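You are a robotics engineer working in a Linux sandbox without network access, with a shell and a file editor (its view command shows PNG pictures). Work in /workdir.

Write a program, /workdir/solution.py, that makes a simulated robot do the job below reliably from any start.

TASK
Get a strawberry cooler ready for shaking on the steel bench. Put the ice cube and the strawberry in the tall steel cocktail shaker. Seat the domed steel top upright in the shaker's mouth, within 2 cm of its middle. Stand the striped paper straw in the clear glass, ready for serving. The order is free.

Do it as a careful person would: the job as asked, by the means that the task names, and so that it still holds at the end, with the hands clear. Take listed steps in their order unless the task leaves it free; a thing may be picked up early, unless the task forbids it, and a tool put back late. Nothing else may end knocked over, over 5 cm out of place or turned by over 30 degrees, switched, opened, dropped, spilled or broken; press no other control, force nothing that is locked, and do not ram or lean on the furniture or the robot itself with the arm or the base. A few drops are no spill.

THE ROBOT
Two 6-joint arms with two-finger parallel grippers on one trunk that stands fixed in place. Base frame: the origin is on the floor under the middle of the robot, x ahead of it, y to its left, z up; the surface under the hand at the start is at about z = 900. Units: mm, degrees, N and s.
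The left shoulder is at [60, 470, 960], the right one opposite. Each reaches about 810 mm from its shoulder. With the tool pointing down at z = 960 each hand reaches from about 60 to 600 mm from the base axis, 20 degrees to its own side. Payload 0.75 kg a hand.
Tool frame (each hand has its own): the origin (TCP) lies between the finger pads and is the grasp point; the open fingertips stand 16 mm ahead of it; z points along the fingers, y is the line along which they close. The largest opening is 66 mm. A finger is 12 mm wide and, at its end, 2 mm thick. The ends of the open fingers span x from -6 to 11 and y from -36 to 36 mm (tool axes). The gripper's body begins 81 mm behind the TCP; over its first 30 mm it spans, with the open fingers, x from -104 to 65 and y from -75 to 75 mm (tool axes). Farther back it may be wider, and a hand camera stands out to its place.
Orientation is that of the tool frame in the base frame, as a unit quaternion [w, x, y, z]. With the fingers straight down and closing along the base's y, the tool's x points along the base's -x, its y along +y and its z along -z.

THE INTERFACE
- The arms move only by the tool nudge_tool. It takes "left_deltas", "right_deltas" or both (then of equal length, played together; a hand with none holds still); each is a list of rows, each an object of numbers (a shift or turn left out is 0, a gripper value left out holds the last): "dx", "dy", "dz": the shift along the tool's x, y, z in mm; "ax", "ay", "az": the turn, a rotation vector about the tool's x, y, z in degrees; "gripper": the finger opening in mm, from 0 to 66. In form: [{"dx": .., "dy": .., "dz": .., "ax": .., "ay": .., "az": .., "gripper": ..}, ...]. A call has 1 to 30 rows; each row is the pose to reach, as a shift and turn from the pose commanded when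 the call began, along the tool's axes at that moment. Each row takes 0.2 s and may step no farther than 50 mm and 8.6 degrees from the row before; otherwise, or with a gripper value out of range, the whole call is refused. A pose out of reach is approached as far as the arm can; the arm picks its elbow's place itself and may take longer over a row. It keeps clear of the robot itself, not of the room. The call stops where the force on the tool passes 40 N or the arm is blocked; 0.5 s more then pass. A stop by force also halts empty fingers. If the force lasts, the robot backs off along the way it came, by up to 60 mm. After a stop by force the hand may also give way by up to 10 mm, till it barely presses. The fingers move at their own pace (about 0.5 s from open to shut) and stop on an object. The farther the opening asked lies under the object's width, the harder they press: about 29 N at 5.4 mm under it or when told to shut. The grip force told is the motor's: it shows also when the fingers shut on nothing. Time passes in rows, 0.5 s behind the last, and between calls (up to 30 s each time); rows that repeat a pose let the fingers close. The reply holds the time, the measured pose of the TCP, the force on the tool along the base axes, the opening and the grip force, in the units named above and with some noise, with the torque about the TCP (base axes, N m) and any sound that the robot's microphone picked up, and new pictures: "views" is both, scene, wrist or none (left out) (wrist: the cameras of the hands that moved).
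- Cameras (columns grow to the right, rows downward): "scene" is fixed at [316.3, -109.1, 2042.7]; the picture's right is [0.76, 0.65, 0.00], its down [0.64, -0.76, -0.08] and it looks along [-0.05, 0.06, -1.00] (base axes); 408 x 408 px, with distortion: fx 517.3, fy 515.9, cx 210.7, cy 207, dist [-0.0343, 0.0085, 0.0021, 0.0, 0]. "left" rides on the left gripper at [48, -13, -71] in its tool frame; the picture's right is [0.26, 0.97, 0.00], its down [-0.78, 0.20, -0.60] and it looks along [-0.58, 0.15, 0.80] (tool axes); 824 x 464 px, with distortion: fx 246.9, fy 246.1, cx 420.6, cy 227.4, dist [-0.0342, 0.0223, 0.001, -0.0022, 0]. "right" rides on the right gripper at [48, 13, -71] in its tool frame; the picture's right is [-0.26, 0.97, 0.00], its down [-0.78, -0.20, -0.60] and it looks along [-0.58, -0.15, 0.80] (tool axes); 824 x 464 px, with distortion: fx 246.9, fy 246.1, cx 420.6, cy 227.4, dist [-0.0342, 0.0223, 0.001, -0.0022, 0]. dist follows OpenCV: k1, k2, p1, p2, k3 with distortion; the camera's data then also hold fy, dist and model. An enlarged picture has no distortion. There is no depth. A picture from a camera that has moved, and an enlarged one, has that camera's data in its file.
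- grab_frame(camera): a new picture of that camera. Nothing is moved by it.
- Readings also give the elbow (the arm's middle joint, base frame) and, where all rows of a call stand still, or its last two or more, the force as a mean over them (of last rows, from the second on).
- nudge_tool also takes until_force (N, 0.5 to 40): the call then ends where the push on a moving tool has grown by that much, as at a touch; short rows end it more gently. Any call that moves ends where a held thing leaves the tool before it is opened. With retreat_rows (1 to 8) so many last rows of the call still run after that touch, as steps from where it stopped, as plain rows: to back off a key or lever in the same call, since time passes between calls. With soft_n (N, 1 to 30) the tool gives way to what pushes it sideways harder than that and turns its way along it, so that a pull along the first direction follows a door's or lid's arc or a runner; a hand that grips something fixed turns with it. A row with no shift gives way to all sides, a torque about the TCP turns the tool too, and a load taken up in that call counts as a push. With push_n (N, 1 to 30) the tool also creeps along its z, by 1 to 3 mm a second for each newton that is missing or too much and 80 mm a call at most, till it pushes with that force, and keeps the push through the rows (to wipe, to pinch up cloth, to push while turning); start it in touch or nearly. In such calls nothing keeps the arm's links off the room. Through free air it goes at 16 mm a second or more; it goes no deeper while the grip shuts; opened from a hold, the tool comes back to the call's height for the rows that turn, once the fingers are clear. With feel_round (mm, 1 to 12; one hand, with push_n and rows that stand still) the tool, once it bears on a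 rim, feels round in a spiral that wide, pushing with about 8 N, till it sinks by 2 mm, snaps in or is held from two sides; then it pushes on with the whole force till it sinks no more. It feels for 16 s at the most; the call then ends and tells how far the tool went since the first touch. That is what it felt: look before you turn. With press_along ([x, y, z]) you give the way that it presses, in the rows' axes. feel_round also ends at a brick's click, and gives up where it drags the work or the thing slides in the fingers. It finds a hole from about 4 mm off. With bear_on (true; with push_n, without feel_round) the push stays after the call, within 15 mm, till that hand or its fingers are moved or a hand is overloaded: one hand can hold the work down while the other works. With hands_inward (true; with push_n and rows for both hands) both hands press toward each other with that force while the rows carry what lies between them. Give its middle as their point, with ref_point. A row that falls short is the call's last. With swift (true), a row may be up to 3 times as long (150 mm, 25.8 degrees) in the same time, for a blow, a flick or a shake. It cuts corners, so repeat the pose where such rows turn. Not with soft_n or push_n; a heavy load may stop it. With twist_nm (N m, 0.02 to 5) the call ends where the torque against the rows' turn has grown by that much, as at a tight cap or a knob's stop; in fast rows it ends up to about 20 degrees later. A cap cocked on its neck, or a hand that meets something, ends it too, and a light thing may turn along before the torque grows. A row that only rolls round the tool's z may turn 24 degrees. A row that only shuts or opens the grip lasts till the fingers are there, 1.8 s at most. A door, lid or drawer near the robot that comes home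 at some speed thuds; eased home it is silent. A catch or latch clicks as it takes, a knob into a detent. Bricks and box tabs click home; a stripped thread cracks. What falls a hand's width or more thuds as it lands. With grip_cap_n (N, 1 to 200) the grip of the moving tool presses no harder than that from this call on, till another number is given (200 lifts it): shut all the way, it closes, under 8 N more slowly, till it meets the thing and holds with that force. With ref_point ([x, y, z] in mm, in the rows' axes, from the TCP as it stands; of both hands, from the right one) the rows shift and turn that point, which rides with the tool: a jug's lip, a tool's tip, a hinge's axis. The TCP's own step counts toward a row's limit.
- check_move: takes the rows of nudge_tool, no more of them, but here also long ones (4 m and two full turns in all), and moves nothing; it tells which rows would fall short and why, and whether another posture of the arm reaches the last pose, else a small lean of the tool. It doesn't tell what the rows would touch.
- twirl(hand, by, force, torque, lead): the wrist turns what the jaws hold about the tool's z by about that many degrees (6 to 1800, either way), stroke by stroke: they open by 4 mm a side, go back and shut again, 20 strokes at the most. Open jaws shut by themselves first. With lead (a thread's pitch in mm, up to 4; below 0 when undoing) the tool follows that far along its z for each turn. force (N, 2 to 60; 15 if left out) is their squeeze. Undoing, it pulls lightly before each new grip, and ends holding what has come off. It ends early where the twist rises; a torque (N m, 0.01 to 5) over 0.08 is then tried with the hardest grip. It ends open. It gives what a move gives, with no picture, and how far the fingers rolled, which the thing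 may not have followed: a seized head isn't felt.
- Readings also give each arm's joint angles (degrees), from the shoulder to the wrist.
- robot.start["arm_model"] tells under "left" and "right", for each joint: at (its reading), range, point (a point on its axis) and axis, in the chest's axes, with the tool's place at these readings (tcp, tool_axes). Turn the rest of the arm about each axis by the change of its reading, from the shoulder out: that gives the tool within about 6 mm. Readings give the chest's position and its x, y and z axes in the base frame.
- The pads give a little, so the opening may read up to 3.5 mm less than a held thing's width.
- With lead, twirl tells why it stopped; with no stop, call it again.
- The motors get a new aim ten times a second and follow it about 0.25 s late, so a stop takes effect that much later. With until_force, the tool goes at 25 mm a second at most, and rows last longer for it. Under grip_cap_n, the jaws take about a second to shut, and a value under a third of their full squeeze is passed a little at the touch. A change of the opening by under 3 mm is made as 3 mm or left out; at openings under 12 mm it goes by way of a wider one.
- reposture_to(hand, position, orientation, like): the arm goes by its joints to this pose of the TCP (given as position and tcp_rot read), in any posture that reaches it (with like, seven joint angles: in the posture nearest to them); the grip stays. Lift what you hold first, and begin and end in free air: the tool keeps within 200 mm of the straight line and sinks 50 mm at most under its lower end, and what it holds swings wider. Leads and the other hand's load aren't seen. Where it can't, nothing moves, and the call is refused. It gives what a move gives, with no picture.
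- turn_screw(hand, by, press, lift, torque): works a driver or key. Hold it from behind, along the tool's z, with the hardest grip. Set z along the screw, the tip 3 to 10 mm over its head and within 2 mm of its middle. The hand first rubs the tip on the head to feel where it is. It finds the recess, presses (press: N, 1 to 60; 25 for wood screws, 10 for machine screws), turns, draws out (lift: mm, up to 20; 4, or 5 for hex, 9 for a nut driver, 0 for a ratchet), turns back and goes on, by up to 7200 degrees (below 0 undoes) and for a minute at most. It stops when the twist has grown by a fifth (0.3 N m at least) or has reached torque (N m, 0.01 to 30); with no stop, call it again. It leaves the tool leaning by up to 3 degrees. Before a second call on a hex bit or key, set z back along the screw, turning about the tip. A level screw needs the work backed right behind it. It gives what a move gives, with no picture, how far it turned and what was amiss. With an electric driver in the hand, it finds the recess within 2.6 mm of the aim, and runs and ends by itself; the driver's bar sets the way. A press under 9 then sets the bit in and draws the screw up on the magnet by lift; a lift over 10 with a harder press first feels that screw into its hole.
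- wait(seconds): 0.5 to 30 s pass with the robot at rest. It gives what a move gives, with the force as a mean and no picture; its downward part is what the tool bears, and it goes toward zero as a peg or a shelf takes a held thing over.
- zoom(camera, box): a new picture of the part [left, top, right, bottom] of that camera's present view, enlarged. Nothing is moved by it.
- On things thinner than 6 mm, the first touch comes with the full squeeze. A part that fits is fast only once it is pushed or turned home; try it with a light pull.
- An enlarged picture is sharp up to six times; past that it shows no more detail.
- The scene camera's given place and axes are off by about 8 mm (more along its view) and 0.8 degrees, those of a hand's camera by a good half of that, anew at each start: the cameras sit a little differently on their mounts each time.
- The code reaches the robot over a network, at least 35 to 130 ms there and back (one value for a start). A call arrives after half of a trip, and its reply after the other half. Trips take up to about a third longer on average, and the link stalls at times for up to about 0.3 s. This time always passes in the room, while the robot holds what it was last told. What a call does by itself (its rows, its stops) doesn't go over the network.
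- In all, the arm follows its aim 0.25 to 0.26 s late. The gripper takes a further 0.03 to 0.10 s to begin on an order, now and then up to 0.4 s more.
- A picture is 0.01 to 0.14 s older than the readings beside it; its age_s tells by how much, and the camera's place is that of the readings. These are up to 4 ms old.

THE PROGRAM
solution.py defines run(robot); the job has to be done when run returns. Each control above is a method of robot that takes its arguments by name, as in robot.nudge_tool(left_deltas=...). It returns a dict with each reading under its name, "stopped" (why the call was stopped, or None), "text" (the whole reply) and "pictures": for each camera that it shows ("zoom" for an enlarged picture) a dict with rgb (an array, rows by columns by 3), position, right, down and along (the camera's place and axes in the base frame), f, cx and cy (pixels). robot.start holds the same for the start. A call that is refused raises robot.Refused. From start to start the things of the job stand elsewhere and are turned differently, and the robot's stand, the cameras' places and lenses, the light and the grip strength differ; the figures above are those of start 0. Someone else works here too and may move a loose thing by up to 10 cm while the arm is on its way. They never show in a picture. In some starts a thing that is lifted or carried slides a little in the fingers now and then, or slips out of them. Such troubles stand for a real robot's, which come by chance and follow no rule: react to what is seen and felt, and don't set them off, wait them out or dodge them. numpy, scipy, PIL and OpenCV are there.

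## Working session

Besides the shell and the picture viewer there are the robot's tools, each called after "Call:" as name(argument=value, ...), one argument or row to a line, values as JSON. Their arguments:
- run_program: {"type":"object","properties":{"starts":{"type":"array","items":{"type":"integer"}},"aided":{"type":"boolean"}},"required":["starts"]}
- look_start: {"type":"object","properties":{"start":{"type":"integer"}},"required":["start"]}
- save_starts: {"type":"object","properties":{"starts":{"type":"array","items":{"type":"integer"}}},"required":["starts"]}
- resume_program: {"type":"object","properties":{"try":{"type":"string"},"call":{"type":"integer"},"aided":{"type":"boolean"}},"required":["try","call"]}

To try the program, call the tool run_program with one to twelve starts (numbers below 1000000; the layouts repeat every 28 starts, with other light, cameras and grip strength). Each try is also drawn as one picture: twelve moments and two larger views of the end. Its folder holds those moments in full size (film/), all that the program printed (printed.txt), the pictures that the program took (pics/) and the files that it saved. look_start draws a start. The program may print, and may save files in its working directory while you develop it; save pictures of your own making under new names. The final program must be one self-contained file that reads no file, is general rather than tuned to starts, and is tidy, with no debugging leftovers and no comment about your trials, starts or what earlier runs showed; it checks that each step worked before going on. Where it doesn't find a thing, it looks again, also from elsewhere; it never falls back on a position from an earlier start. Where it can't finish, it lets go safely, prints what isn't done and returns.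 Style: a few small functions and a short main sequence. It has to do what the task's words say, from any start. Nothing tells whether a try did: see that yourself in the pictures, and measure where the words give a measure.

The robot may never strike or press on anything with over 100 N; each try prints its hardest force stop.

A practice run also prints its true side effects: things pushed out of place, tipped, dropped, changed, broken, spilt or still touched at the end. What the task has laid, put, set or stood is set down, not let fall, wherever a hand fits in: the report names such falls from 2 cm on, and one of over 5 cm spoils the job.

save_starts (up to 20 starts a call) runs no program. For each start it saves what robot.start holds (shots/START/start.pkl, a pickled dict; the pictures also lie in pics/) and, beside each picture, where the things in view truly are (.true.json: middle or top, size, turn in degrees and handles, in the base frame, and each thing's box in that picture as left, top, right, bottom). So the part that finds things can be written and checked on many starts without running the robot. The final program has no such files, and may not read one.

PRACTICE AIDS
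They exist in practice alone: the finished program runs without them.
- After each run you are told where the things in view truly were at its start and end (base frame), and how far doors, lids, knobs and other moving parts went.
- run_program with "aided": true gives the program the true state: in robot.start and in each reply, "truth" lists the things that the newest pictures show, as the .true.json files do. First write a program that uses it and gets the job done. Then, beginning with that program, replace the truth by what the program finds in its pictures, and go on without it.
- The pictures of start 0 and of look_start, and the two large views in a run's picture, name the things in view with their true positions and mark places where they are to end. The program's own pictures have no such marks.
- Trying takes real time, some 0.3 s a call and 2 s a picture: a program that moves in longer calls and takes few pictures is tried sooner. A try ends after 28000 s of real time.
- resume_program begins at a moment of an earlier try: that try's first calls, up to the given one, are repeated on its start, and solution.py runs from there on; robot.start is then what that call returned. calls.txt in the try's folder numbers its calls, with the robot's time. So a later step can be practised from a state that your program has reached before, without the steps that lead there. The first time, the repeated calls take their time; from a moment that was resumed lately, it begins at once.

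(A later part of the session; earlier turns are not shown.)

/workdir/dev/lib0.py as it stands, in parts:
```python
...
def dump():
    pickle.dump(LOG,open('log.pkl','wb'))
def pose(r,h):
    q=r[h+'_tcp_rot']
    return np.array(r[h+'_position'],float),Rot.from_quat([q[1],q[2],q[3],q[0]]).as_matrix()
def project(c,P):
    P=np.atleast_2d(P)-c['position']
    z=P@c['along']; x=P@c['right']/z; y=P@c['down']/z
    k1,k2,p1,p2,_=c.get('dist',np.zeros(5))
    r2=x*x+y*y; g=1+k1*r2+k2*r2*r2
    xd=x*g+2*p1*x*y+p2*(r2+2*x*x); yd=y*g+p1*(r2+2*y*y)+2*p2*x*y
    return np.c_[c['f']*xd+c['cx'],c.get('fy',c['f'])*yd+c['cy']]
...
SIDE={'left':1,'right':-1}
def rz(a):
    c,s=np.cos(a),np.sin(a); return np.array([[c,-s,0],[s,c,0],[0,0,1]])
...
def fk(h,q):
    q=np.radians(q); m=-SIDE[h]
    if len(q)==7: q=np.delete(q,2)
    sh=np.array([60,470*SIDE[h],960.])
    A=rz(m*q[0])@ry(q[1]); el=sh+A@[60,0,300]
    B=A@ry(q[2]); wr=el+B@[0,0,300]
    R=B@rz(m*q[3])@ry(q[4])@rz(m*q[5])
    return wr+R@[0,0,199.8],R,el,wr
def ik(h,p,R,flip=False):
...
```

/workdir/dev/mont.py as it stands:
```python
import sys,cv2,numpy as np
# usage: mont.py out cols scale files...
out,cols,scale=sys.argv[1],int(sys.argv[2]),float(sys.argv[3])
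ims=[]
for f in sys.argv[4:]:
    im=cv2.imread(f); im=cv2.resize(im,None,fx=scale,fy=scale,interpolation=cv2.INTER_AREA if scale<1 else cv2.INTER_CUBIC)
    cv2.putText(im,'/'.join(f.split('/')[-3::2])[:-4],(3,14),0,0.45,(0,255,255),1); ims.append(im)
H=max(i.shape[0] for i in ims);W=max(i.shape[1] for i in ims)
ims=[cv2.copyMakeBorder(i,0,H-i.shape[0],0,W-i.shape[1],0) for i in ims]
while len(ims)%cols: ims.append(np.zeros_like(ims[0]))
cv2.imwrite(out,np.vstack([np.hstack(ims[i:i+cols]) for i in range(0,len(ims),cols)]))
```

View /workdir/dev/a.png

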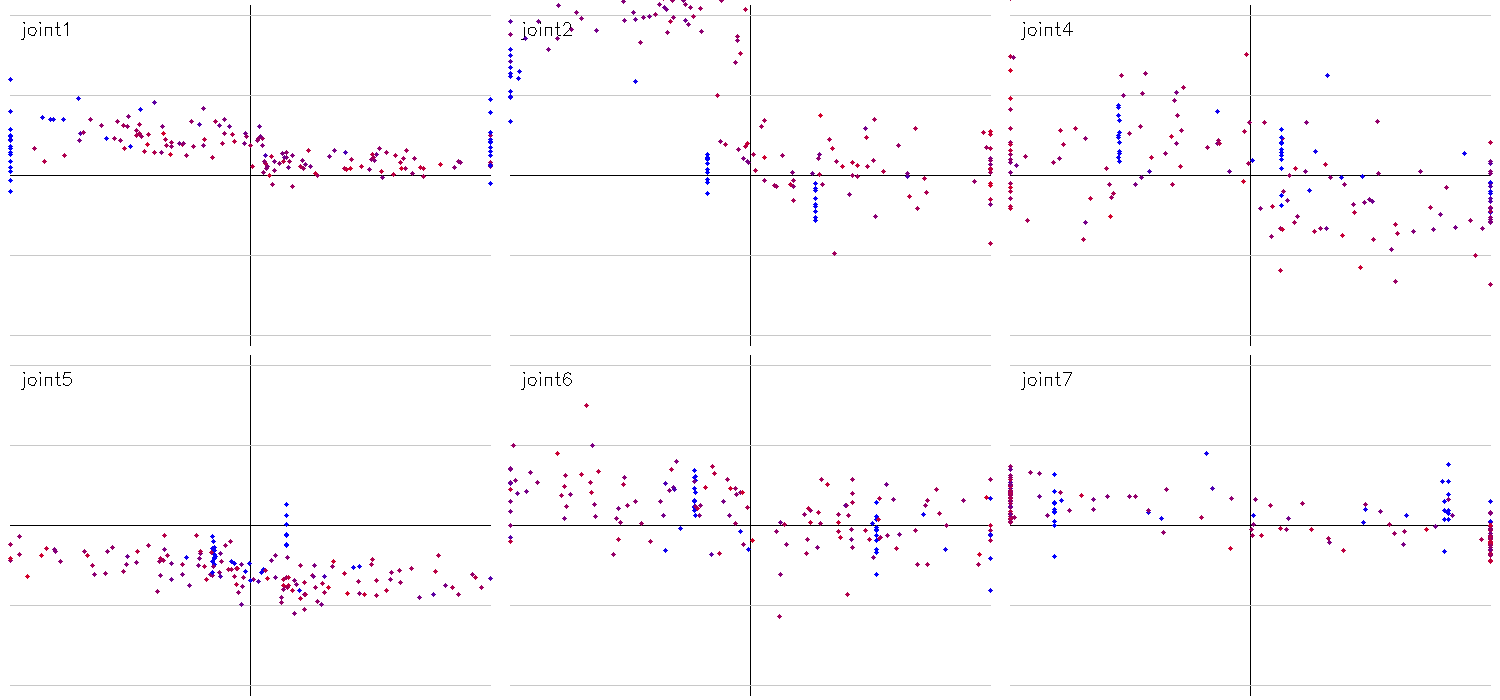

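View /workdir/dev/b.png

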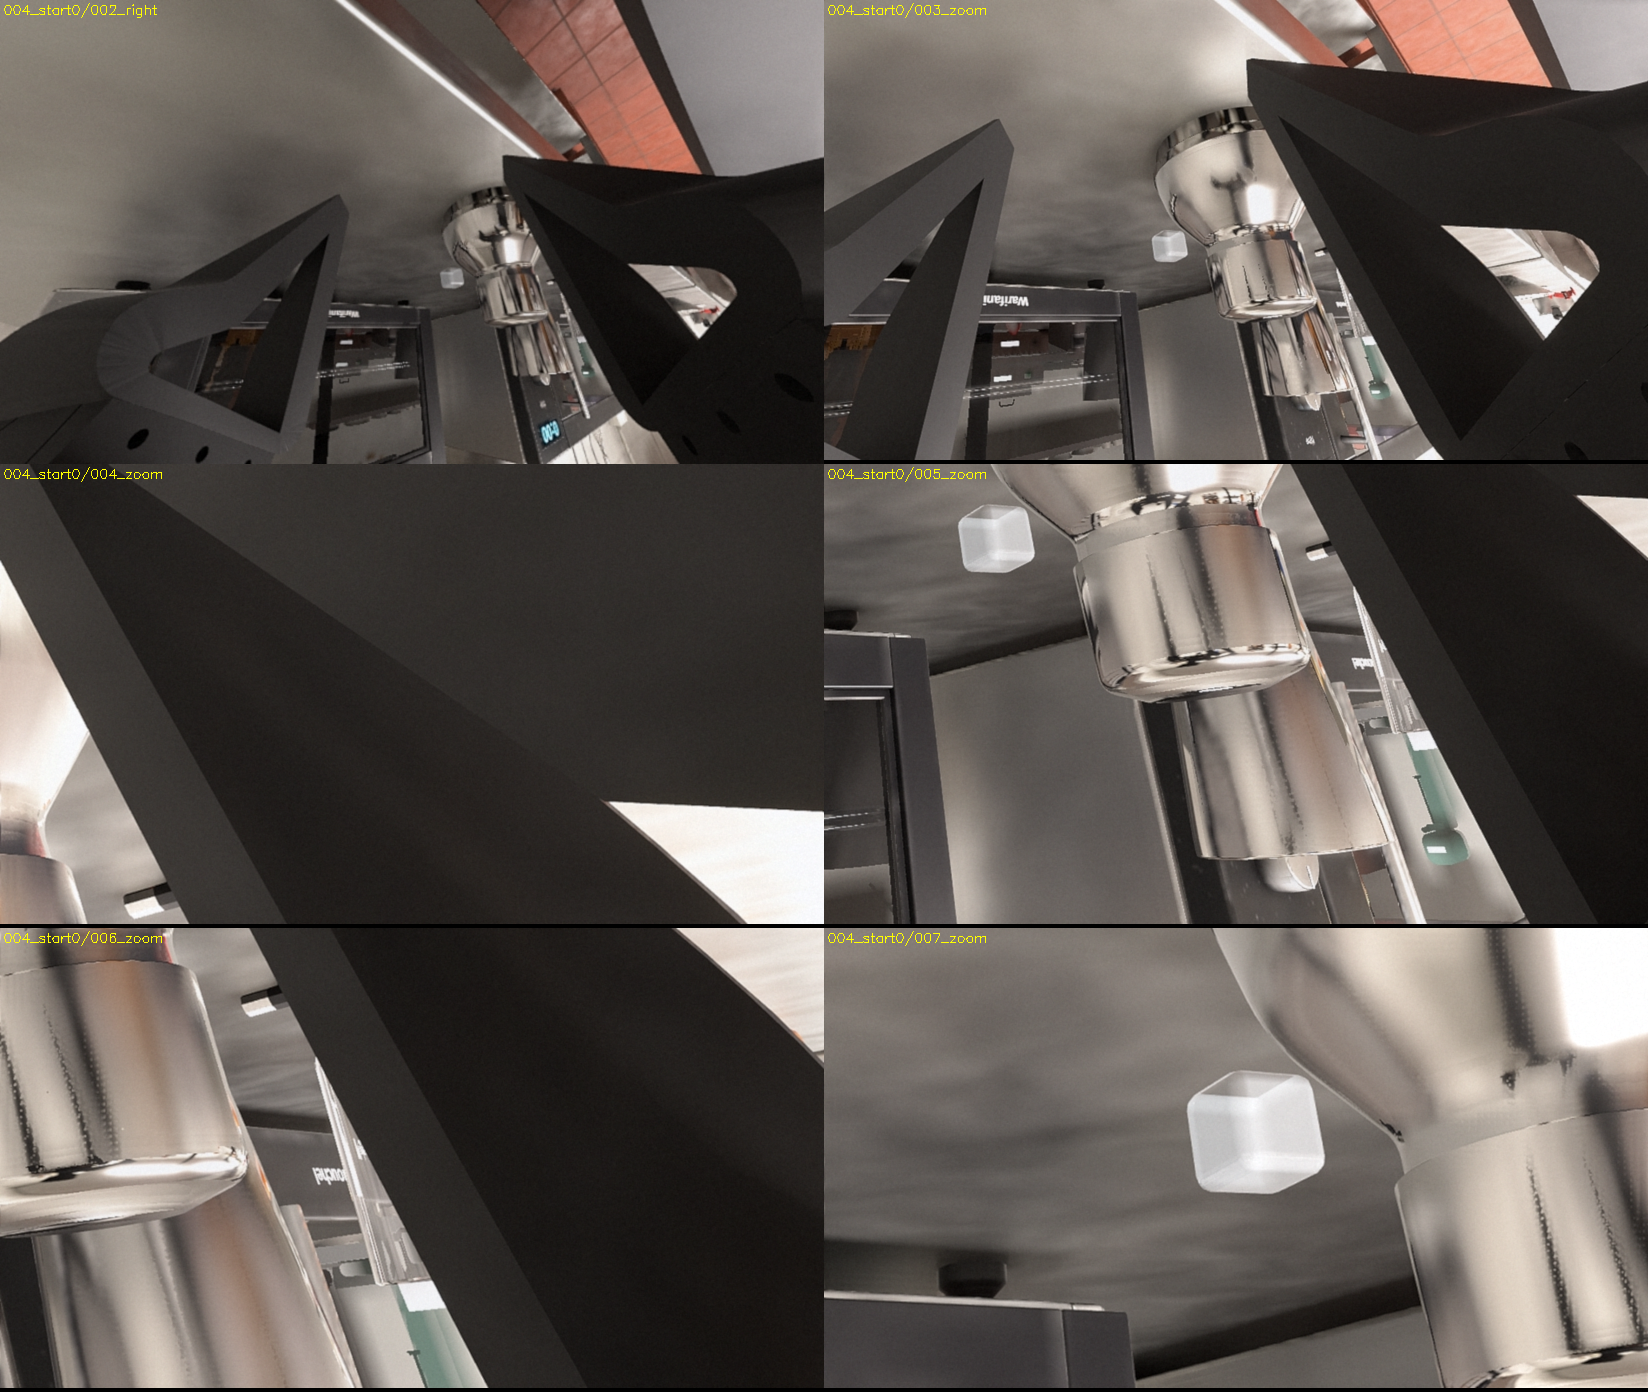

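```bash
cd /workdir; cat > dev/t.py <<'E'
import sys,glob; sys.path.insert(0,'dev')
from lib0 import *
ims=[]
for s in [0,2,4,9,13,15]:
    L=pickle.load(open(f'runs/005_start{s}/log.pkl','rb'))
    ims.append(np.hstack([cv2.resize(r['pictures']['zoom']['rgb'][...,::-1],(255,255),interpolation=cv2.INTER_AREA) for t,r in L if t.startswith('zoom')]))
    r=[r for t,r in L if t=='zoom paper straw'][0]; c=r['pictures']['zoom']
    T={t['name']:t for t in L[0][1]['truth'] if 'centre' in t}
    xs=np.arange(-140,140,.25); ys=np.arange(-35,35,.25); st=T['paper straw']; y=np.radians(st['yaw']+90)
    G=np.array(st['centre'])+xs[None,:,None]*np.array([np.cos(y),np.sin(y),0])+ys[:,None,None]*np.array([-np.sin(y),np.cos(y),0])+[0,0,2]
    uv=project(c,G.reshape(-1,3)).reshape(len(ys),len(xs),2).astype(np.float32)
    o=cv2.remap(c['rgb'][...,1].astype(np.float32),uv[...,0],uv[...,1],cv2.INTER_CUBIC)
    o=cv2.GaussianBlur(o,(0,0),2); k=np.abs(np.diff(o,axis=1))[:,300:800].sum(1); j=int(np.round((np.arange(len(k))*(k>k.max()*.6)).sum()/(k>k.max()*.6).sum()))
    pr=o[j-4:j+5].mean(0); g=np.gradient(pr)
    pk=[i for i in range(8,len(g)-8) if abs(g[i])==np.abs(g[i-8:i+9]).max() and abs(g[i])>.2*np.abs(g).max()]
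    e=xs[pk]; print(s,len(e),np.diff(e).round(1),(k>k.max()*.5).sum()*.25)
cv2.imwrite('dev/a.png',np.vstack(ims))
E
python3 dev/t.py
```

```text
0 18 [12.  10.2 13.8 10.2 14.  10.  14.  10.  14.  10.2 14.  10.  14.  10.
 14.  10.  10.5] 8.0
2 18 [11.2 10.5 13.8 10.2 13.8 10.2 13.8 10.2 13.8 10.2 13.8 10.2 13.8 10.2
 13.8 10.5 10. ] 8.25
4 19 [11.8 10.  13.8 10.2 13.8 10.  14.  10.  13.8 10.  14.  10.  13.8 10.2
 13.8 10.  10.2 45.2] 8.25
9 18 [11.5 10.2 13.8 10.2 13.8 10.2 13.8 10.2 13.8 10.2 13.8 10.  13.8 10.2
 13.8 10.  10.2] 7.75
13 18 [12.  10.5 14.  10.2 14.  10.2 14.  10.5 13.8 10.5 14.  10.2 14.  10.5
 13.8 10.5 10.2] 8.25
15 20 [29.5 11.8 10.5 13.8 10.  14.  10.  14.  10.2 13.8 10.  14.  10.  13.8
 10.2 13.8 10.2 10.  41.2] 8.0
```

View /workdir/dev/a.png

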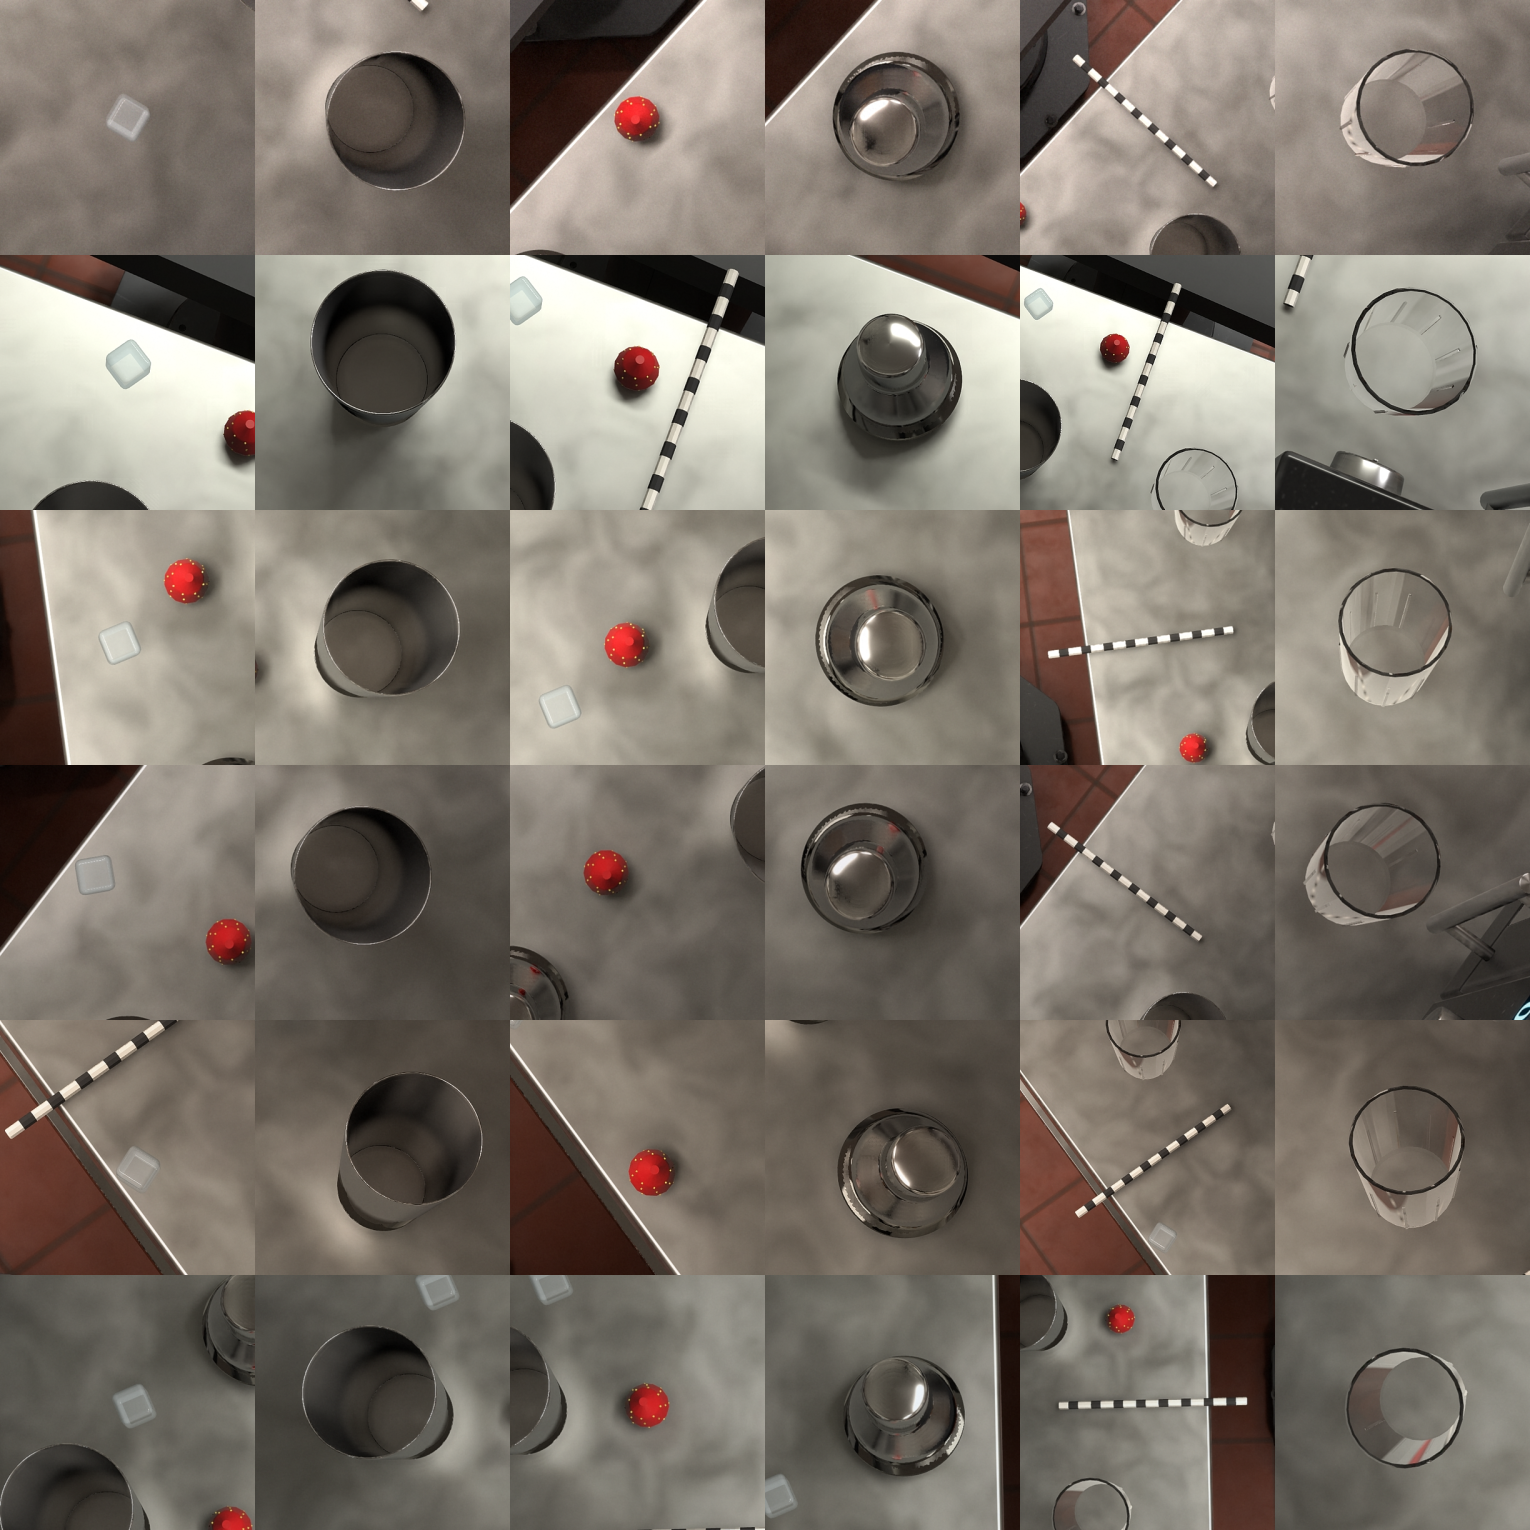

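```bash
cd /workdir; cat > dev/fitpose.py <<'E'
import sys,glob; sys.path.insert(0,'dev')
from lib0 import *
from scipy.optimize import minimize
from scipy.ndimage import map_coordinates
def field(rgb,blur,g0=0.02):
    I=np.log(rgb.astype(np.float32)+25)
    I=cv2.GaussianBlur(I,(0,0),0.8)
    gx=cv2.Sobel(I,cv2.CV_32F,1,0)/8; gy=cv2.Sobel(I,cv2.CV_32F,0,1)/8
    a=(gx*gx).mean(2);b=(gy*gy).mean(2);c=(gx*gy).mean(2)
    den=np.sqrt((a+b)*(a+b+(4*g0)**2))+g0**2
    E=np.dstack([(a-b)/den,2*c/den])
    return cv2.GaussianBlur(E,(0,0),blur)
def ring(c,r,z,n=40):
    a=np.linspace(0,2*np.pi,n,endpoint=False)
    return np.c_[c[0]+r*np.cos(a),c[1]+r*np.sin(a),np.full(n,z)],np.c_[-np.sin(a),np.cos(a),0*a]
def sides(c,prof,eye,step=6):
    P=[];T=[]; d=eye[:2]-c[:2]; D=np.hypot(*d); ph=np.arctan2(d[1],d[0])
    for (z0,r0),(z1,r1) in zip(prof[:-1],prof[1:]):
        k=(r1-r0)/(z1-z0); n=max(1,int(np.hypot(z1-z0,r1-r0)/step))
        for t in (np.arange(n)+.5)/n:
            z=900+z0+t*(z1-z0); r=r0+t*(r1-r0); cs=(r+k*(eye[2]-z))/D
            if abs(cs)<1:
                for s in(-1,1):
                    a=ph+s*np.arccos(cs); P.append([c[0]+r*np.cos(a),c[1]+r*np.sin(a),z]); T.append([k*np.cos(a),k*np.sin(a),1])
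    return np.array(P).reshape(-1,3),np.array(T).reshape(-1,3)
def hull(cloud,eye,n=24):
    m=cloud.mean(0); w=m-eye; D=np.linalg.norm(w); w/=D; u=np.cross(w,[.3,.9,.1]); u/=np.linalg.norm(u); v=np.cross(w,u)
    q=cloud-eye; xy=np.c_[q@u,q@v]/(q@w)[:,None]*D
    H=cv2.convexHull(xy.astype(np.float32))[:,0]; H=np.vstack([H,H[:1]]); s=np.r_[0,np.cumsum(np.linalg.norm(np.diff(H,axis=0),axis=1))]
    at=lambda t:np.c_[np.interp(t,s,H[:,0],period=s[-1]),np.interp(t,s,H[:,1],period=s[-1])]
    t=np.arange(n)*s[-1]/n; a=at(t); d=at(t+.5)-at(t-.5)
    return m+a[:,:1]*u+a[:,1:]*v, d[:,:1]*u+d[:,1:]*v
BERRY=[(0,8),(3,12.5),(8,15.3),(13,15.3),(20,12.3),(27,7.5),(32,2.5)]
SHAKER=[(0,30),(142,42)]
TOP=[(0,39),(12,39),(12.1,43),(18,43),(35,37),(55,23),(60,22),(61,23),(88,23),(93,19)]
def cube(c,yaw):
    sph=np.random.default_rng(0).normal(size=(200,3)); sph/=np.linalg.norm(sph,axis=1)[:,None]
    return (sph*3+np.sign(sph)*9)@rz(np.radians(yaw)).T+c
def model(T,eye):
    M={}
    s=T['paper straw'];y=np.radians(s['yaw']+90);d=np.array([np.cos(y),np.sin(y),0]);c=np.array(s['centre'])
    ks=np.sort(np.r_[-88+24*np.arange(8),-78+24*np.arange(8)]); A=c+ks[:,None]*d
    v=eye-A; v-=(v@d)[:,None]*d; v/=np.linalg.norm(v,axis=1)[:,None]; n=np.cross(d,v)
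    B=c+np.arange(-95,96,12)[:,None]*d; nb=n[0]
    M['straw']=(np.vstack([A+4*v,A+3.46*v+2*n,A+3.46*v-2*n,B+4*nb,B-4*nb]),np.vstack([n,n,n,np.tile(d,(2*len(B),1))]))
    c=np.array(T['hulled strawberry']['centre']); M['berry']=hull(np.vstack([ring(c,r,900+z)[0] for z,r in BERRY]),eye,40)
    M['ice']=hull(cube(T['ice cube']['centre'],T['ice cube']['yaw']),eye,30)
    c=np.array(T['cocktail shaker']['centre']); M['rim']=ring(c,41.5,1042,60); M['wall']=sides(c,SHAKER,eye)
    if 'water glass' in T: M['glass']=ring(T['water glass']['centre'],36.7,998,40)
    c=np.array(T['shaker top']['centre']); M['top']=sides(c,TOP,eye); M['topring']=ring(c,43,915)
    return M
def moved(c,x):
    d=dict(c); Q=Rot.from_rotvec(np.radians(x[:3])).as_matrix()
    for k in('right','down','along'): d[k]=Q@c[k]
    d['position']=c['position']+x[3:]; return d
def score(c,E,P,Tn,mask=None):
    uv=project(c,P); t=project(c,P+.2*Tn)-uv; t/=np.linalg.norm(t,axis=1)[:,None]+1e-9
    e=[map_coordinates(E[...,k],uv.T[::-1],order=1) for k in(0,1)]
    s=-(e[0]*(t[:,0]**2-t[:,1]**2)+e[1]*2*t[:,0]*t[:,1])
    return s
def fmask(L,h):
    ims=np.array([r['pictures'][h]['rgb'].mean(2) for t,r in L if t=='view' and h in r['pictures']])
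    m=(np.percentile(ims,90,axis=0)<85).astype(np.uint8); m[:140]=0
    return cv2.dilate(m,np.ones((7,7)))>0
def fit(c,T,mask,x0=None):
    M=model(T,c['position']); keys=['straw','berry','ice','rim','wall','glass']
    P=np.vstack([M[k][0] for k in keys if k in M]); Tn=np.vstack([M[k][1] for k in keys if k in M])
    ok=((P-c['position'])@c['along'])/np.linalg.norm(P-c['position'],axis=1)>.4; P,Tn=P[ok],Tn[ok]
    F={b:field(c['rgb'],b)*~mask[...,None] for b in(3,1.5,.7)}
    if x0 is None:
        ax=np.array([c['right'],c['down'],c['along']])
        G=[np.r_[np.array([a,b,g])@ax,0,0,0] for a in np.arange(-7,7.1,1) for b in np.arange(-7,7.1,1) for g in(-4,-2,0,2,4)]
        sc=[score(moved(c,x),F[3],P,Tn).sum() for x in G]; starts=[G[i] for i in np.argsort(sc)[::-1][:3]]
    else: starts=[x0]
    piv=np.array(T['paper straw']['centre'])*.5+np.array(T['cocktail shaker']['centre'])*.5; lever=c['position']-piv
    def X(y,x):  # rotation about camera + orbit about the objects + range
        orb=np.cross(np.radians(y[3:]),lever); 
        return x+np.r_[y[:3]*.3+y[3:]-(y[3:]@lever)*lever/(lever@lever),orb+lever*np.radians(y[3:]@lever)/np.linalg.norm(lever)]
    best=None
    for x in starts:
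        for b in(3,1.5,.7):
            r=minimize(lambda y:-score(moved(c,X(y,x)),F[b],P,Tn).sum(),np.zeros(6),method='Nelder-Mead',options=dict(initial_simplex=np.vstack([np.zeros(6),np.eye(6)*b*.5]),xatol=.02,fatol=.01))
            x=X(r.x,x)
        if best is None or r.fun<best[0]: best=(r.fun,x)
    return best[1],-best[0]
def draw(c,T,k=1):
    im=cv2.resize(c['rgb'][...,::-1],None,fx=k,fy=k,interpolation=cv2.INTER_CUBIC)
    for P,_ in model(T,c['position']).values():
        for p in P:
            if (p-c['position'])@c['along']>20:
                u=((project(c,p)[0]+.5)*k-.5)*16
                if np.abs(u).max()<1e5: cv2.circle(im,tuple(u.astype(int).tolist()),12,(0,255,0),-1,cv2.LINE_AA,4)
    return im
if __name__=='__main__':
  for s in sys.argv[1:]:
    L=pickle.load(open(f'runs/005_start{s}/log.pkl','rb')); out=[]; T={}
    for h in['right','left']:
        mask=fmask(L,h); T={t['name']:t for t in L[0][1]['truth'] if 'centre' in t}
        for i,(tag,r) in enumerate(L):
            if 'truth' in r: T.update({t['name']:t for t in r['truth'] if 'centre' in t})
            if tag!='view' or h not in r['pictures']: continue
            c=r['pictures'][h]; x,sc=fit(c,T,mask); p,R=pose(r,h)
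            out.append(dict(h=h,i=i,x=x,sc=sc,p=p,R=R,cam={k:v for k,v in c.items() if k!='rgb'},cmd=r['cmd'],T=dict(T)))
            print(s,h,i,round(sc),'tool rot',(R.T@x[:3]).round(1),'shift',(R.T@x[3:]).round(1),ik(h,p,R).round()[[0,1,3,4,5,6]],flush=True)
            if i%5==0: cv2.imwrite(f'dev/fit_{s}_{i}.png',draw(moved(c,x),T))
    pickle.dump(out,open(f'dev/poses{s}.pkl','wb'))
E
export OMP_NUM_THREADS=1; time (python3 dev/fitpose.py 0 2 4 > dev/o1.txt & python3 dev/fitpose.py 9 13 15 > dev/o2.txt; wait); head -44 dev/o1.txt; python3 dev/mont.py dev/a.png 2 1 dev/fit_2_{10,15,25}.png dev/fit_9_{10,15,25}.png
```

```text
0 right 8 155 tool rot [ 0.5 -1.1  0.1] shift [-1.9  2.4 -0.5] [ 46.  -1.  72.   3.  98. -17.]
0 right 9 95 tool rot [-0.7 -0.4 -0.1] shift [-0.1 -0.1 -1.9] [ 57.  19.  51. -16. 106.  82.]
0 right 10 136 tool rot [-0.2 -0.2  0.2] shift [-5.7 -1.9 -3.9] [ 43.  -2.  89.   6.  80. -28.]
0 right 11 144 tool rot [-0.3 -1.4  0. ] shift [0.2 0.8 0.2] [ 46.  10.  66.   1. 107.  18.]
0 right 12 134 tool rot [ 0.4 -1.4 -0. ] shift [-0.8  2.2  0.1] [ 52.  10.  64.  -3. 115.  -8.]
0 right 13 117 tool rot [-0.8 -0.5 -0.2] shift [-0.3 -0.  -1.8] [ 62.   9.  68. -19.  92.  65.]
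0 right 14 153 tool rot [-0.2 -1.2  0.2] shift [-0.1  1.6 -0.9] [ 49.  20.  50.  -0. 114.  25.]
0 right 15 153 tool rot [-0.7 -1.8 -0.1] shift [ 5.3  0.8 -2.8] [ 61.  26.  33.  -8. 115.  48.]
0 right 16 132 tool rot [-0.7 -0.3  0.1] shift [-0.1  0.7 -1.6] [ 56.  22.  58.  10. 105.  74.]
0 right 17 123 tool rot [-0.8 -0.1  0.1] shift [-2.7 -0.5 -2.9] [ 57.  17.  51.  -8. 111.  67.]
0 right 18 123 tool rot [-0.3 -1.4  0.1] shift [ 1.   1.9 -0.6] [ 50.  12.  61.  -5. 105.  32.]
0 left 22 143 tool rot [-2.3  0.2  0.2] shift [-1.3 -2.9 -4.7] [ 65.  25.  50.  -1. 101. -11.]
0 left 23 135 tool rot [-1.7 -1.2  0.4] shift [-0.8 -1.6 -4.7] [66. 12. 63. -8. 94. 22.]
0 left 24 80 tool rot [-0.3 -2.5 -0.1] shift [ 3.3 -5.4 -3.3] [ 60.  17.  59.  -4. 102.  77.]
0 left 25 90 tool rot [-0.7 -1.5  0.3] shift [-3.6 -4.7 -7.8] [ 71.  13.  67. -20.  93.  62.]
0 left 26 128 tool rot [-2.3 -1.4  0.3] shift [ 2.1 -6.  -4.9] [ 64.  34.  35. -12.  93.  16.]
0 left 27 42 tool rot [-0.3 -2.  -0. ] shift [ 1.8 -6.  -4.8] [ 57.  20.  53. -19. 100.  73.]
0 left 28 40 tool rot [-1.2 -1.   0.2] shift [-2.7 -7.  -9.2] [ 57.  24.  43. -21. 108.  69.]
0 left 29 115 tool rot [-2.6 -0.1  0.2] shift [-1.6 -4.9 -7.1] [50. 19. 46. -2. 97.  8.]
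0 left 30 125 tool rot [-2.3 -0.5  0.8] shift [-1.3 -2.6 -6.6] [61.  6. 76. -5. 90. 11.]
0 left 31 123 tool rot [-2.4  0.3 -0.1] shift [-3.2 -4.6 -7.3] [ 51.  23.  36.  -3. 104.   2.]
0 left 32 136 tool rot [-1.4 -0.7  0.9] shift [-3.  -1.1 -7.8] [ 68.  11.  73. -13.  82.  25.]
2 right 8 142 tool rot [-2.3  0.5  1.3] shift [ 8.3  6.1 -2.6] [ 67.  17.  43.  -7. 116.  63.]
2 right 9 114 tool rot [-2.3 -0.3  1.9] shift [ 0.3 11.6 -4.7] [63. -0. 78. -6. 90. 29.]
2 right 10 87 tool rot [-3.2 -0.3  1.4] shift [ 6.4  1.3 -2.5] [ 60.  23.  50. -10.  97.  51.]
2 right 11 115 tool rot [-3.   1.   1.1] shift [ 5.8  2.5 -3.2] [ 56.  10.  62.   3. 110.  63.]
2 right 12 99 tool rot [-3.2  0.6  1.3] shift [ 2.9  4.9 -0.3] [ 57.  12.  63.   6. 110.  51.]
2 right 13 109 tool rot [-3.6 -0.1  1.5] shift [ 0.9  3.5 -1.5] [ 60.   8.  62.  -5. 103.  33.]
2 right 14 120 tool rot [-2.6 -1.5  1.5] shift [ 3.2  8.1 -1.7] [ 61.  12.  53. -10.  99.  20.]
2 right 15 116 tool rot [-2.6  0.4  1.5] shift [ 5.3  4.  -3.5] [ 65.  26.  39. -17. 108.  55.]
2 right 16 125 tool rot [-2.9 -1.4  1.3] shift [ 0.9  7.6 -0.5] [ 58.   4.  63.  -2. 105.  16.]
2 right 17 125 tool rot [-3.3 -0.7  0.8] shift [3.5 3.8 0.7] [ 55.  12.  49.  -2. 117.  33.]
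2 right 18 134 tool rot [-2.5 -1.9  2.3] shift [-2.4  6.2  0. ] [65. 25. 51. -4. 90.  1.]
2 left 22 122 tool rot [-1.7  2.4  2.2] shift [ -2.1   9.  -14.2] [ 62.   8.  70. -11.  92.  41.]
2 left 23 81 tool rot [-3.6 -1.1  0.9] shift [ 9.6 -0.5 -1.8] [ 55.  23.  47.  -0. 113.  19.]
2 left 24 154 tool rot [-0.2  2.7  2.2] shift [  4.7  10.3 -16.8] [49.  7. 69.  2. 95. -3.]
2 left 25 158 tool rot [-1.1  2.1  1.9] shift [  5.7   9.5 -11.3] [ 66.  15.  51. -11.  97.  18.]
2 left 26 98 tool rot [-1.9 -0.1  1.5] shift [  7.5   5.7 -12.4] [ 54.  17.  53.  -4. 108.  59.]
2 left 27 102 tool rot [-2.2  1.9  2.1] shift [ -4.9   6.2 -18.1] [ 55.  16.  54.   8. 117.  62.]
2 left 28 160 tool rot [0.4 2.6 2.1] shift [  6.9  11.8 -14.5] [ 53.   9.  60.   1.  95. -13.]
2 left 29 136 tool rot [-0.3  2.3  2.1] shift [  7.9  11.  -15. ] [ 66.  20.  52.  -0. 113.  -2.]
2 left 30 150 tool rot [-1.7  1.7  1.7] shift [  6.3   7.  -11.3] [ 67.  20.  43. -13. 102.  26.]
2 left 31 140 tool rot [-1.   2.6  2.1] shift [  0.1  10.1 -14.1] [ 58.  23.  43.  -2. 106.  28.]
2 left 32 140 tool rot [-0.3  2.6  2.2] shift [  6.2  10.8 -16.1] [ 62.   8.  71.  -0. 105.  -5.]
real	1m7.576s
user	2m8.446s
sys	0m3.887s
```

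View /workdir/dev/a.png

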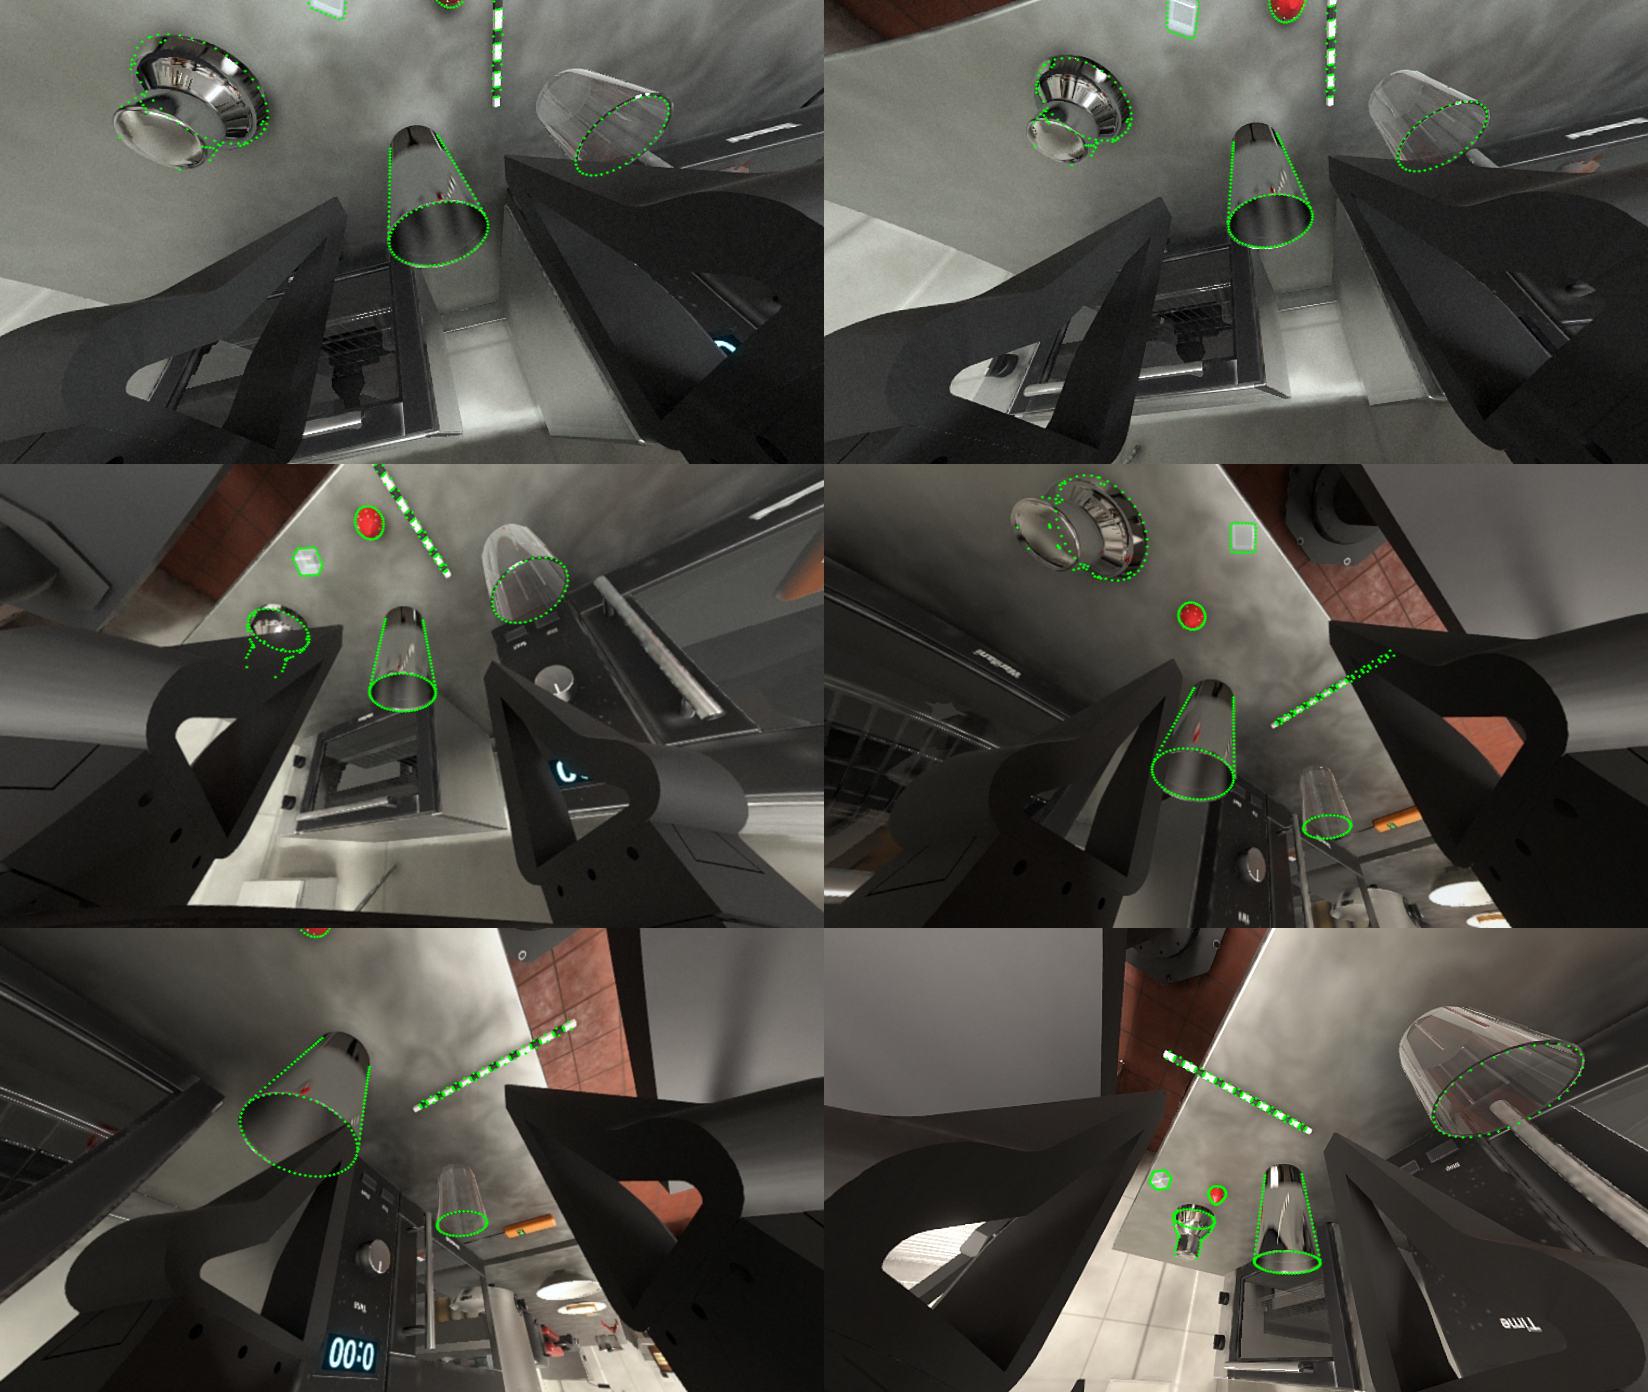

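```bash
cd /workdir; cat > dev/regress.py <<'E'
import sys; sys.path.insert(0,'dev')
from fitpose import *
from scipy.optimize import least_squares
def pts(v):
    T=v['T']; s=T['paper straw'];y=np.radians(s['yaw']+90);d=np.array([np.cos(y),np.sin(y),0])
    P=[s['centre']+d*80,s['centre']-d*80,T['hulled strawberry']['centre'],T['ice cube']['centre'],np.r_[T['cocktail shaker']['centre'][:2],1042]]
    if 'water glass' in T: P.append(np.r_[T['water glass']['centre'][:2],998])
    P=np.array(P,float); c=moved(v['cam'],v['x']); uv=project(c,P)
    ok=(uv[:,0]>0)&(uv[:,0]<824)&(uv[:,1]>0)&((uv[:,1]<180)|((np.abs(uv[:,0]-420)<90)&(uv[:,1]<400)))&((P-c['position'])@c['along']>30)
    return P[ok],uv[ok]
def grav(h,q):
    p,R,el,wr=fk(h,q); sh=np.array([60,470*SIDE[h],960]); a=np.radians(q[0])*-SIDE[h]; u=np.array([np.cos(a),np.sin(a),0]); n=np.array([-u[1],u[0],0])
    hc=wr+R[:,2]*80; g=np.array([0,0,-1.])
    tq=lambda o,ax,ms:sum(m*np.cross(c-o,g)@ax for m,c in ms)/1000
    fo=(wr-el)/300; pit=np.cross(fo,R[:,2]); pit/=np.linalg.norm(pit)
    return np.array([0,tq(sh,n,[(.8,(sh+el)/2),(.9,(el+wr)/2),(.9,hc)]),tq(el,n,[(.9,(el+wr)/2),(.9,hc)]),tq(wr,fo*-SIDE[h],[(.9,hc)]),tq(wr,pit,[(.9,hc)]),0])
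def predict(v,dq,mount,extra=np.zeros(6)):
    h=v['h']; q=v['q']; p,R,_,_=fk(h,q+dq); c=v['cam']; Q=R@Rot.from_rotvec(np.radians(mount[:3])).as_matrix()@v['R'].T
    d=dict(c); d['position']=p+R@(v['R'].T@(c['position']-v['p'])+mount[3:])
    for k in('right','down','along'): d[k]=Q@c[k]
    return moved(d,extra)
G=[]
for s in[0,2,4,9,13,15]:
    A=pickle.load(open(f'dev/poses{s}.pkl','rb'))
    for h in['right','left']:
        V=[v for v in A if v['h']==h and v['sc']>85]; 
        for v in V:
            v['q']=np.delete(ik(h,v['p'],v['R']),2); v['P'],v['uv']=pts(v); v['g']=grav(h,v['q']); v['lag']=np.delete(ik(h,*v['cmd']),2)-v['q']
        G.append((s,h,V))
def res(V,f):
    return np.concatenate([(project(f(v),v['P'])-v['uv']).ravel() for v in V])
if __name__=='__main__':
  for s,h,V in G:
    out=[]
    for mode in range(4):
        def f(x,v):
            dq=x[:6].copy()
            if mode==1: dq+=x[12:18]*v['g']/[1,.8,.4,.05,.05,1]
            if mode==2: dq+=x[12:18]*np.sin(np.radians(v['q']))+x[18:24]*np.cos(np.radians(v['q']))
            if mode==3: dq+=x[12:18]*v['lag']
            return predict(v,dq,x[6:12])
        sig=np.r_[np.ones(6)*2,np.ones(3)*.5,np.ones(3)*4,np.ones(12)*2]
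        r=least_squares(lambda x:np.r_[res(V,lambda v:f(x,v)),x/sig],np.zeros(24),loss='soft_l1')
        e=res(V,lambda v:f(r.x,v)); out.append(f'{np.sqrt(np.mean(e**2)):.2f}/{np.median(np.abs(e)):.2f}')
        if mode==0: x0=r.x
        if mode==1: x1=r.x
    print(s,h,len(V),out,x0[:6].round(1),x0[6:9].round(1),x0[9:12].round(1),x1[13:17].round(1))
E
python3 dev/regress.py
```

```text
0 right 11 ['0.53/0.27', '0.51/0.26', '0.43/0.22', '0.52/0.26'] [ 0.2 -0.4  0.7  0.1 -1.1  0.3] [ 0.2 -0.2  0. ] [-1.8 -0.4 -2.3] [ 0.2 -0.4  0.1  0.1]
0 left 8 ['0.59/0.34', '0.51/0.25', '0.47/0.38', '0.51/0.32'] [ 0.9  0.6 -0.6 -2.5  0.   0.2] [-0. -0.  0.] [ 1.  -1.9 -7.1] [0.1 0.1 0.7 0.8]
2 right 11 ['0.63/0.35', '0.63/0.38', '0.57/0.31', '0.60/0.33'] [-0.5 -0.1 -0.5  3.1 -1.   1.4] [-0.1 -0.5  0.1] [ 1.3 -1.1  1.8] [ 0.1  0.2 -0.1  0. ]
2 left 10 ['0.57/0.39', '0.55/0.35', '0.46/0.30', '0.51/0.36'] [-0.4  0.9 -1.3 -0.9  2.4 -2.4] [0.2 0.4 0.1] [  5.4   2.1 -14.1] [-0.2  0.  -0.2 -0.2]
4 right 11 ['0.64/0.31', '0.59/0.27', '0.60/0.29', '0.59/0.34'] [-1.2 -0.3  0.1  2.9  1.  -1.2] [-0.1 -0.1 -0. ] [-9.1 -5.7  4. ] [-0.4 -0.8  0.1  0.2]
4 left 11 ['0.70/0.37', '0.66/0.36', '0.60/0.35', '0.65/0.35'] [-0.9 -0.1 -0.2  1.7  1.3 -1.2] [0.1 0.  0.1] [ 7.   0.2 -8.1] [-0.  -1.  -0.4 -0.3]
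9 right 10 ['0.50/0.25', '0.49/0.24', '0.47/0.24', '0.49/0.24'] [ 0.2 -0.1  0.  -0.7  0.2 -0.2] [0.4 0.  0. ] [ 1.5 -0.8 -7.6] [-0.   0.2 -0.1  0.1]
9 left 9 ['0.49/0.28', '0.45/0.21', '0.43/0.24', '0.37/0.24'] [-1.9 -0.2  0.1  4.3  1.8 -3.4] [ 0.5 -0.1  0.1] [1.7 0.8 2.1] [-0.1 -0.5  0.  -0.3]Traceback (most recent call last):
  File "/workdir/dev/regress.py", line 43, in <module>
    r=least_squares(lambda x:np.r_[res(V,lambda v:f(x,v)),x/sig],np.zeros(24),loss='soft_l1')
    return func(*args, **kwargs)
    vector_fun = VectorFunction(
        fun_wrapped,
    ...<6 lines>...
        workers=workers
    )
    self._update_fun()
    ~~~~~~~~~~~~~~~~^^
    self.f = self.fun_wrapped(xp_copy(self.x))
             ~~~~~~~~~~~~~~~~^^^^^^^^^^^^^^^^^
    return np.atleast_1d(self.fun(x))
                         ~~~~~~~~^^^
    return self.f(x, *self.args, **self.kwargs)
           ~~~~~~^^^^^^^^^^^^^^^^^^^^^^^^^^^^^^
  File "/workdir/dev/regress.py", line 43, in <lambda>
    r=least_squares(lambda x:np.r_[res(V,lambda v:f(x,v)),x/sig],np.zeros(24),loss='soft_l1')
                                   ~~~^^^^^^^^^^^^^^^^^^^
  File "/workdir/dev/regress.py", line 31, in res
    return np.concatenate([(project(f(v),v['P'])-v['uv']).ravel() for v in V])
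           ~~~~~~~~~~~~~~^^^^^^^^^^^^^^^^^^^^^^^^^^^^^^^^^^^^^^^^^^^^^^^^^^^^^
ValueError: need at least one array to concatenate
```

```bash
cd /workdir; cat > dev/prof.py <<'E'
import sys; sys.path.insert(0,'dev')
from regress import *
CAL={}
for s,h,V in G:
    if len(V)<4: continue
    sig=np.r_[np.ones(6)*2,np.ones(3)*.5,np.ones(3)*5]
    r=least_squares(lambda x:np.r_[res(V,lambda v:predict(v,x[:6],x[6:12])),x/sig],np.zeros(12),loss='soft_l1'); CAL[s,h]=r.x
pickle.dump(CAL,open('dev/cal.pkl','wb'))
def truecam(s,h,r,c):
    p,R=pose(r,h); x=CAL[s,h]
    return predict(dict(h=h,q=np.delete(ik(h,p,R),2),cam=c,p=p,R=R),x[:6],x[6:])
def side(c,ctr,rr,zz,k):
    d=np.r_[ctr[:2]-c['position'][:2],0]; d/=np.linalg.norm(d); U=np.array([d[1],-d[0],0])
    us=np.arange(-rr,rr,1/k); zs=np.arange(zz,-12,-1/k)
    Gd=np.r_[ctr[:2],900]+us[None,:,None]*U+zs[:,None,None]*np.array([0,0,1])
    uv=project(c,Gd.reshape(-1,3)).reshape(len(zs),len(us),2).astype(np.float32)
    im=cv2.remap(c['rgb'][...,::-1],uv[...,0],uv[...,1],cv2.INTER_CUBIC); ov=im.copy()
    for u in range(-rr//10*10+10,rr,10): x=int((u+rr)*k); cv2.line(ov,(x,0),(x,9999),(0,255,255)); cv2.putText(im,str(u),(x,12),0,.4,(0,0,255))
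    for z in range(0,zz,10): y=int((zz-z)*k); cv2.line(ov,(0,y),(9999,y),(0,255,255)); cv2.putText(im,str(z),(0,y),0,.4,(0,0,255))
    print('eye height',c['position'][2]-900,'dist',np.linalg.norm(ctr[:2]-c['position'][:2]))
    return cv2.addWeighted(im,.8,ov,.2,0)
if __name__=='__main__':
    L=pickle.load(open('runs/004_start0/log.pkl','rb')); T={t['name']:np.array(t['centre']) for t in L[0][1]['truth'] if 'centre' in t}
    rb=[r for t,r in L if t=='b'][0]; D=dict(L)
    a=side(truecam(0,'right',rb,D['side shaker top']['pictures']['zoom']),T['shaker top'],55,103,6)
    L=pickle.load(open('runs/003_start0/log.pkl','rb')); r=dict(L)['d']; c=truecam(0,'right',r,r['pictures']['right'])
    b=side(c,T['cocktail shaker'],55,152,4); e=side(c,T['hulled strawberry'],25,45,10)
    cv2.imwrite('dev/a.png',np.hstack([cv2.copyMakeBorder(i,0,700-i.shape[0],0,0,0) for i in(a,b,e)]))
E
python3 dev/prof.py
```

```text
eye height 106.48300128240487 dist 197.41226827272826
eye height 155.21767660860928 dist 271.5569626680102
eye height 155.21767660860928 dist 93.00591504414642
```

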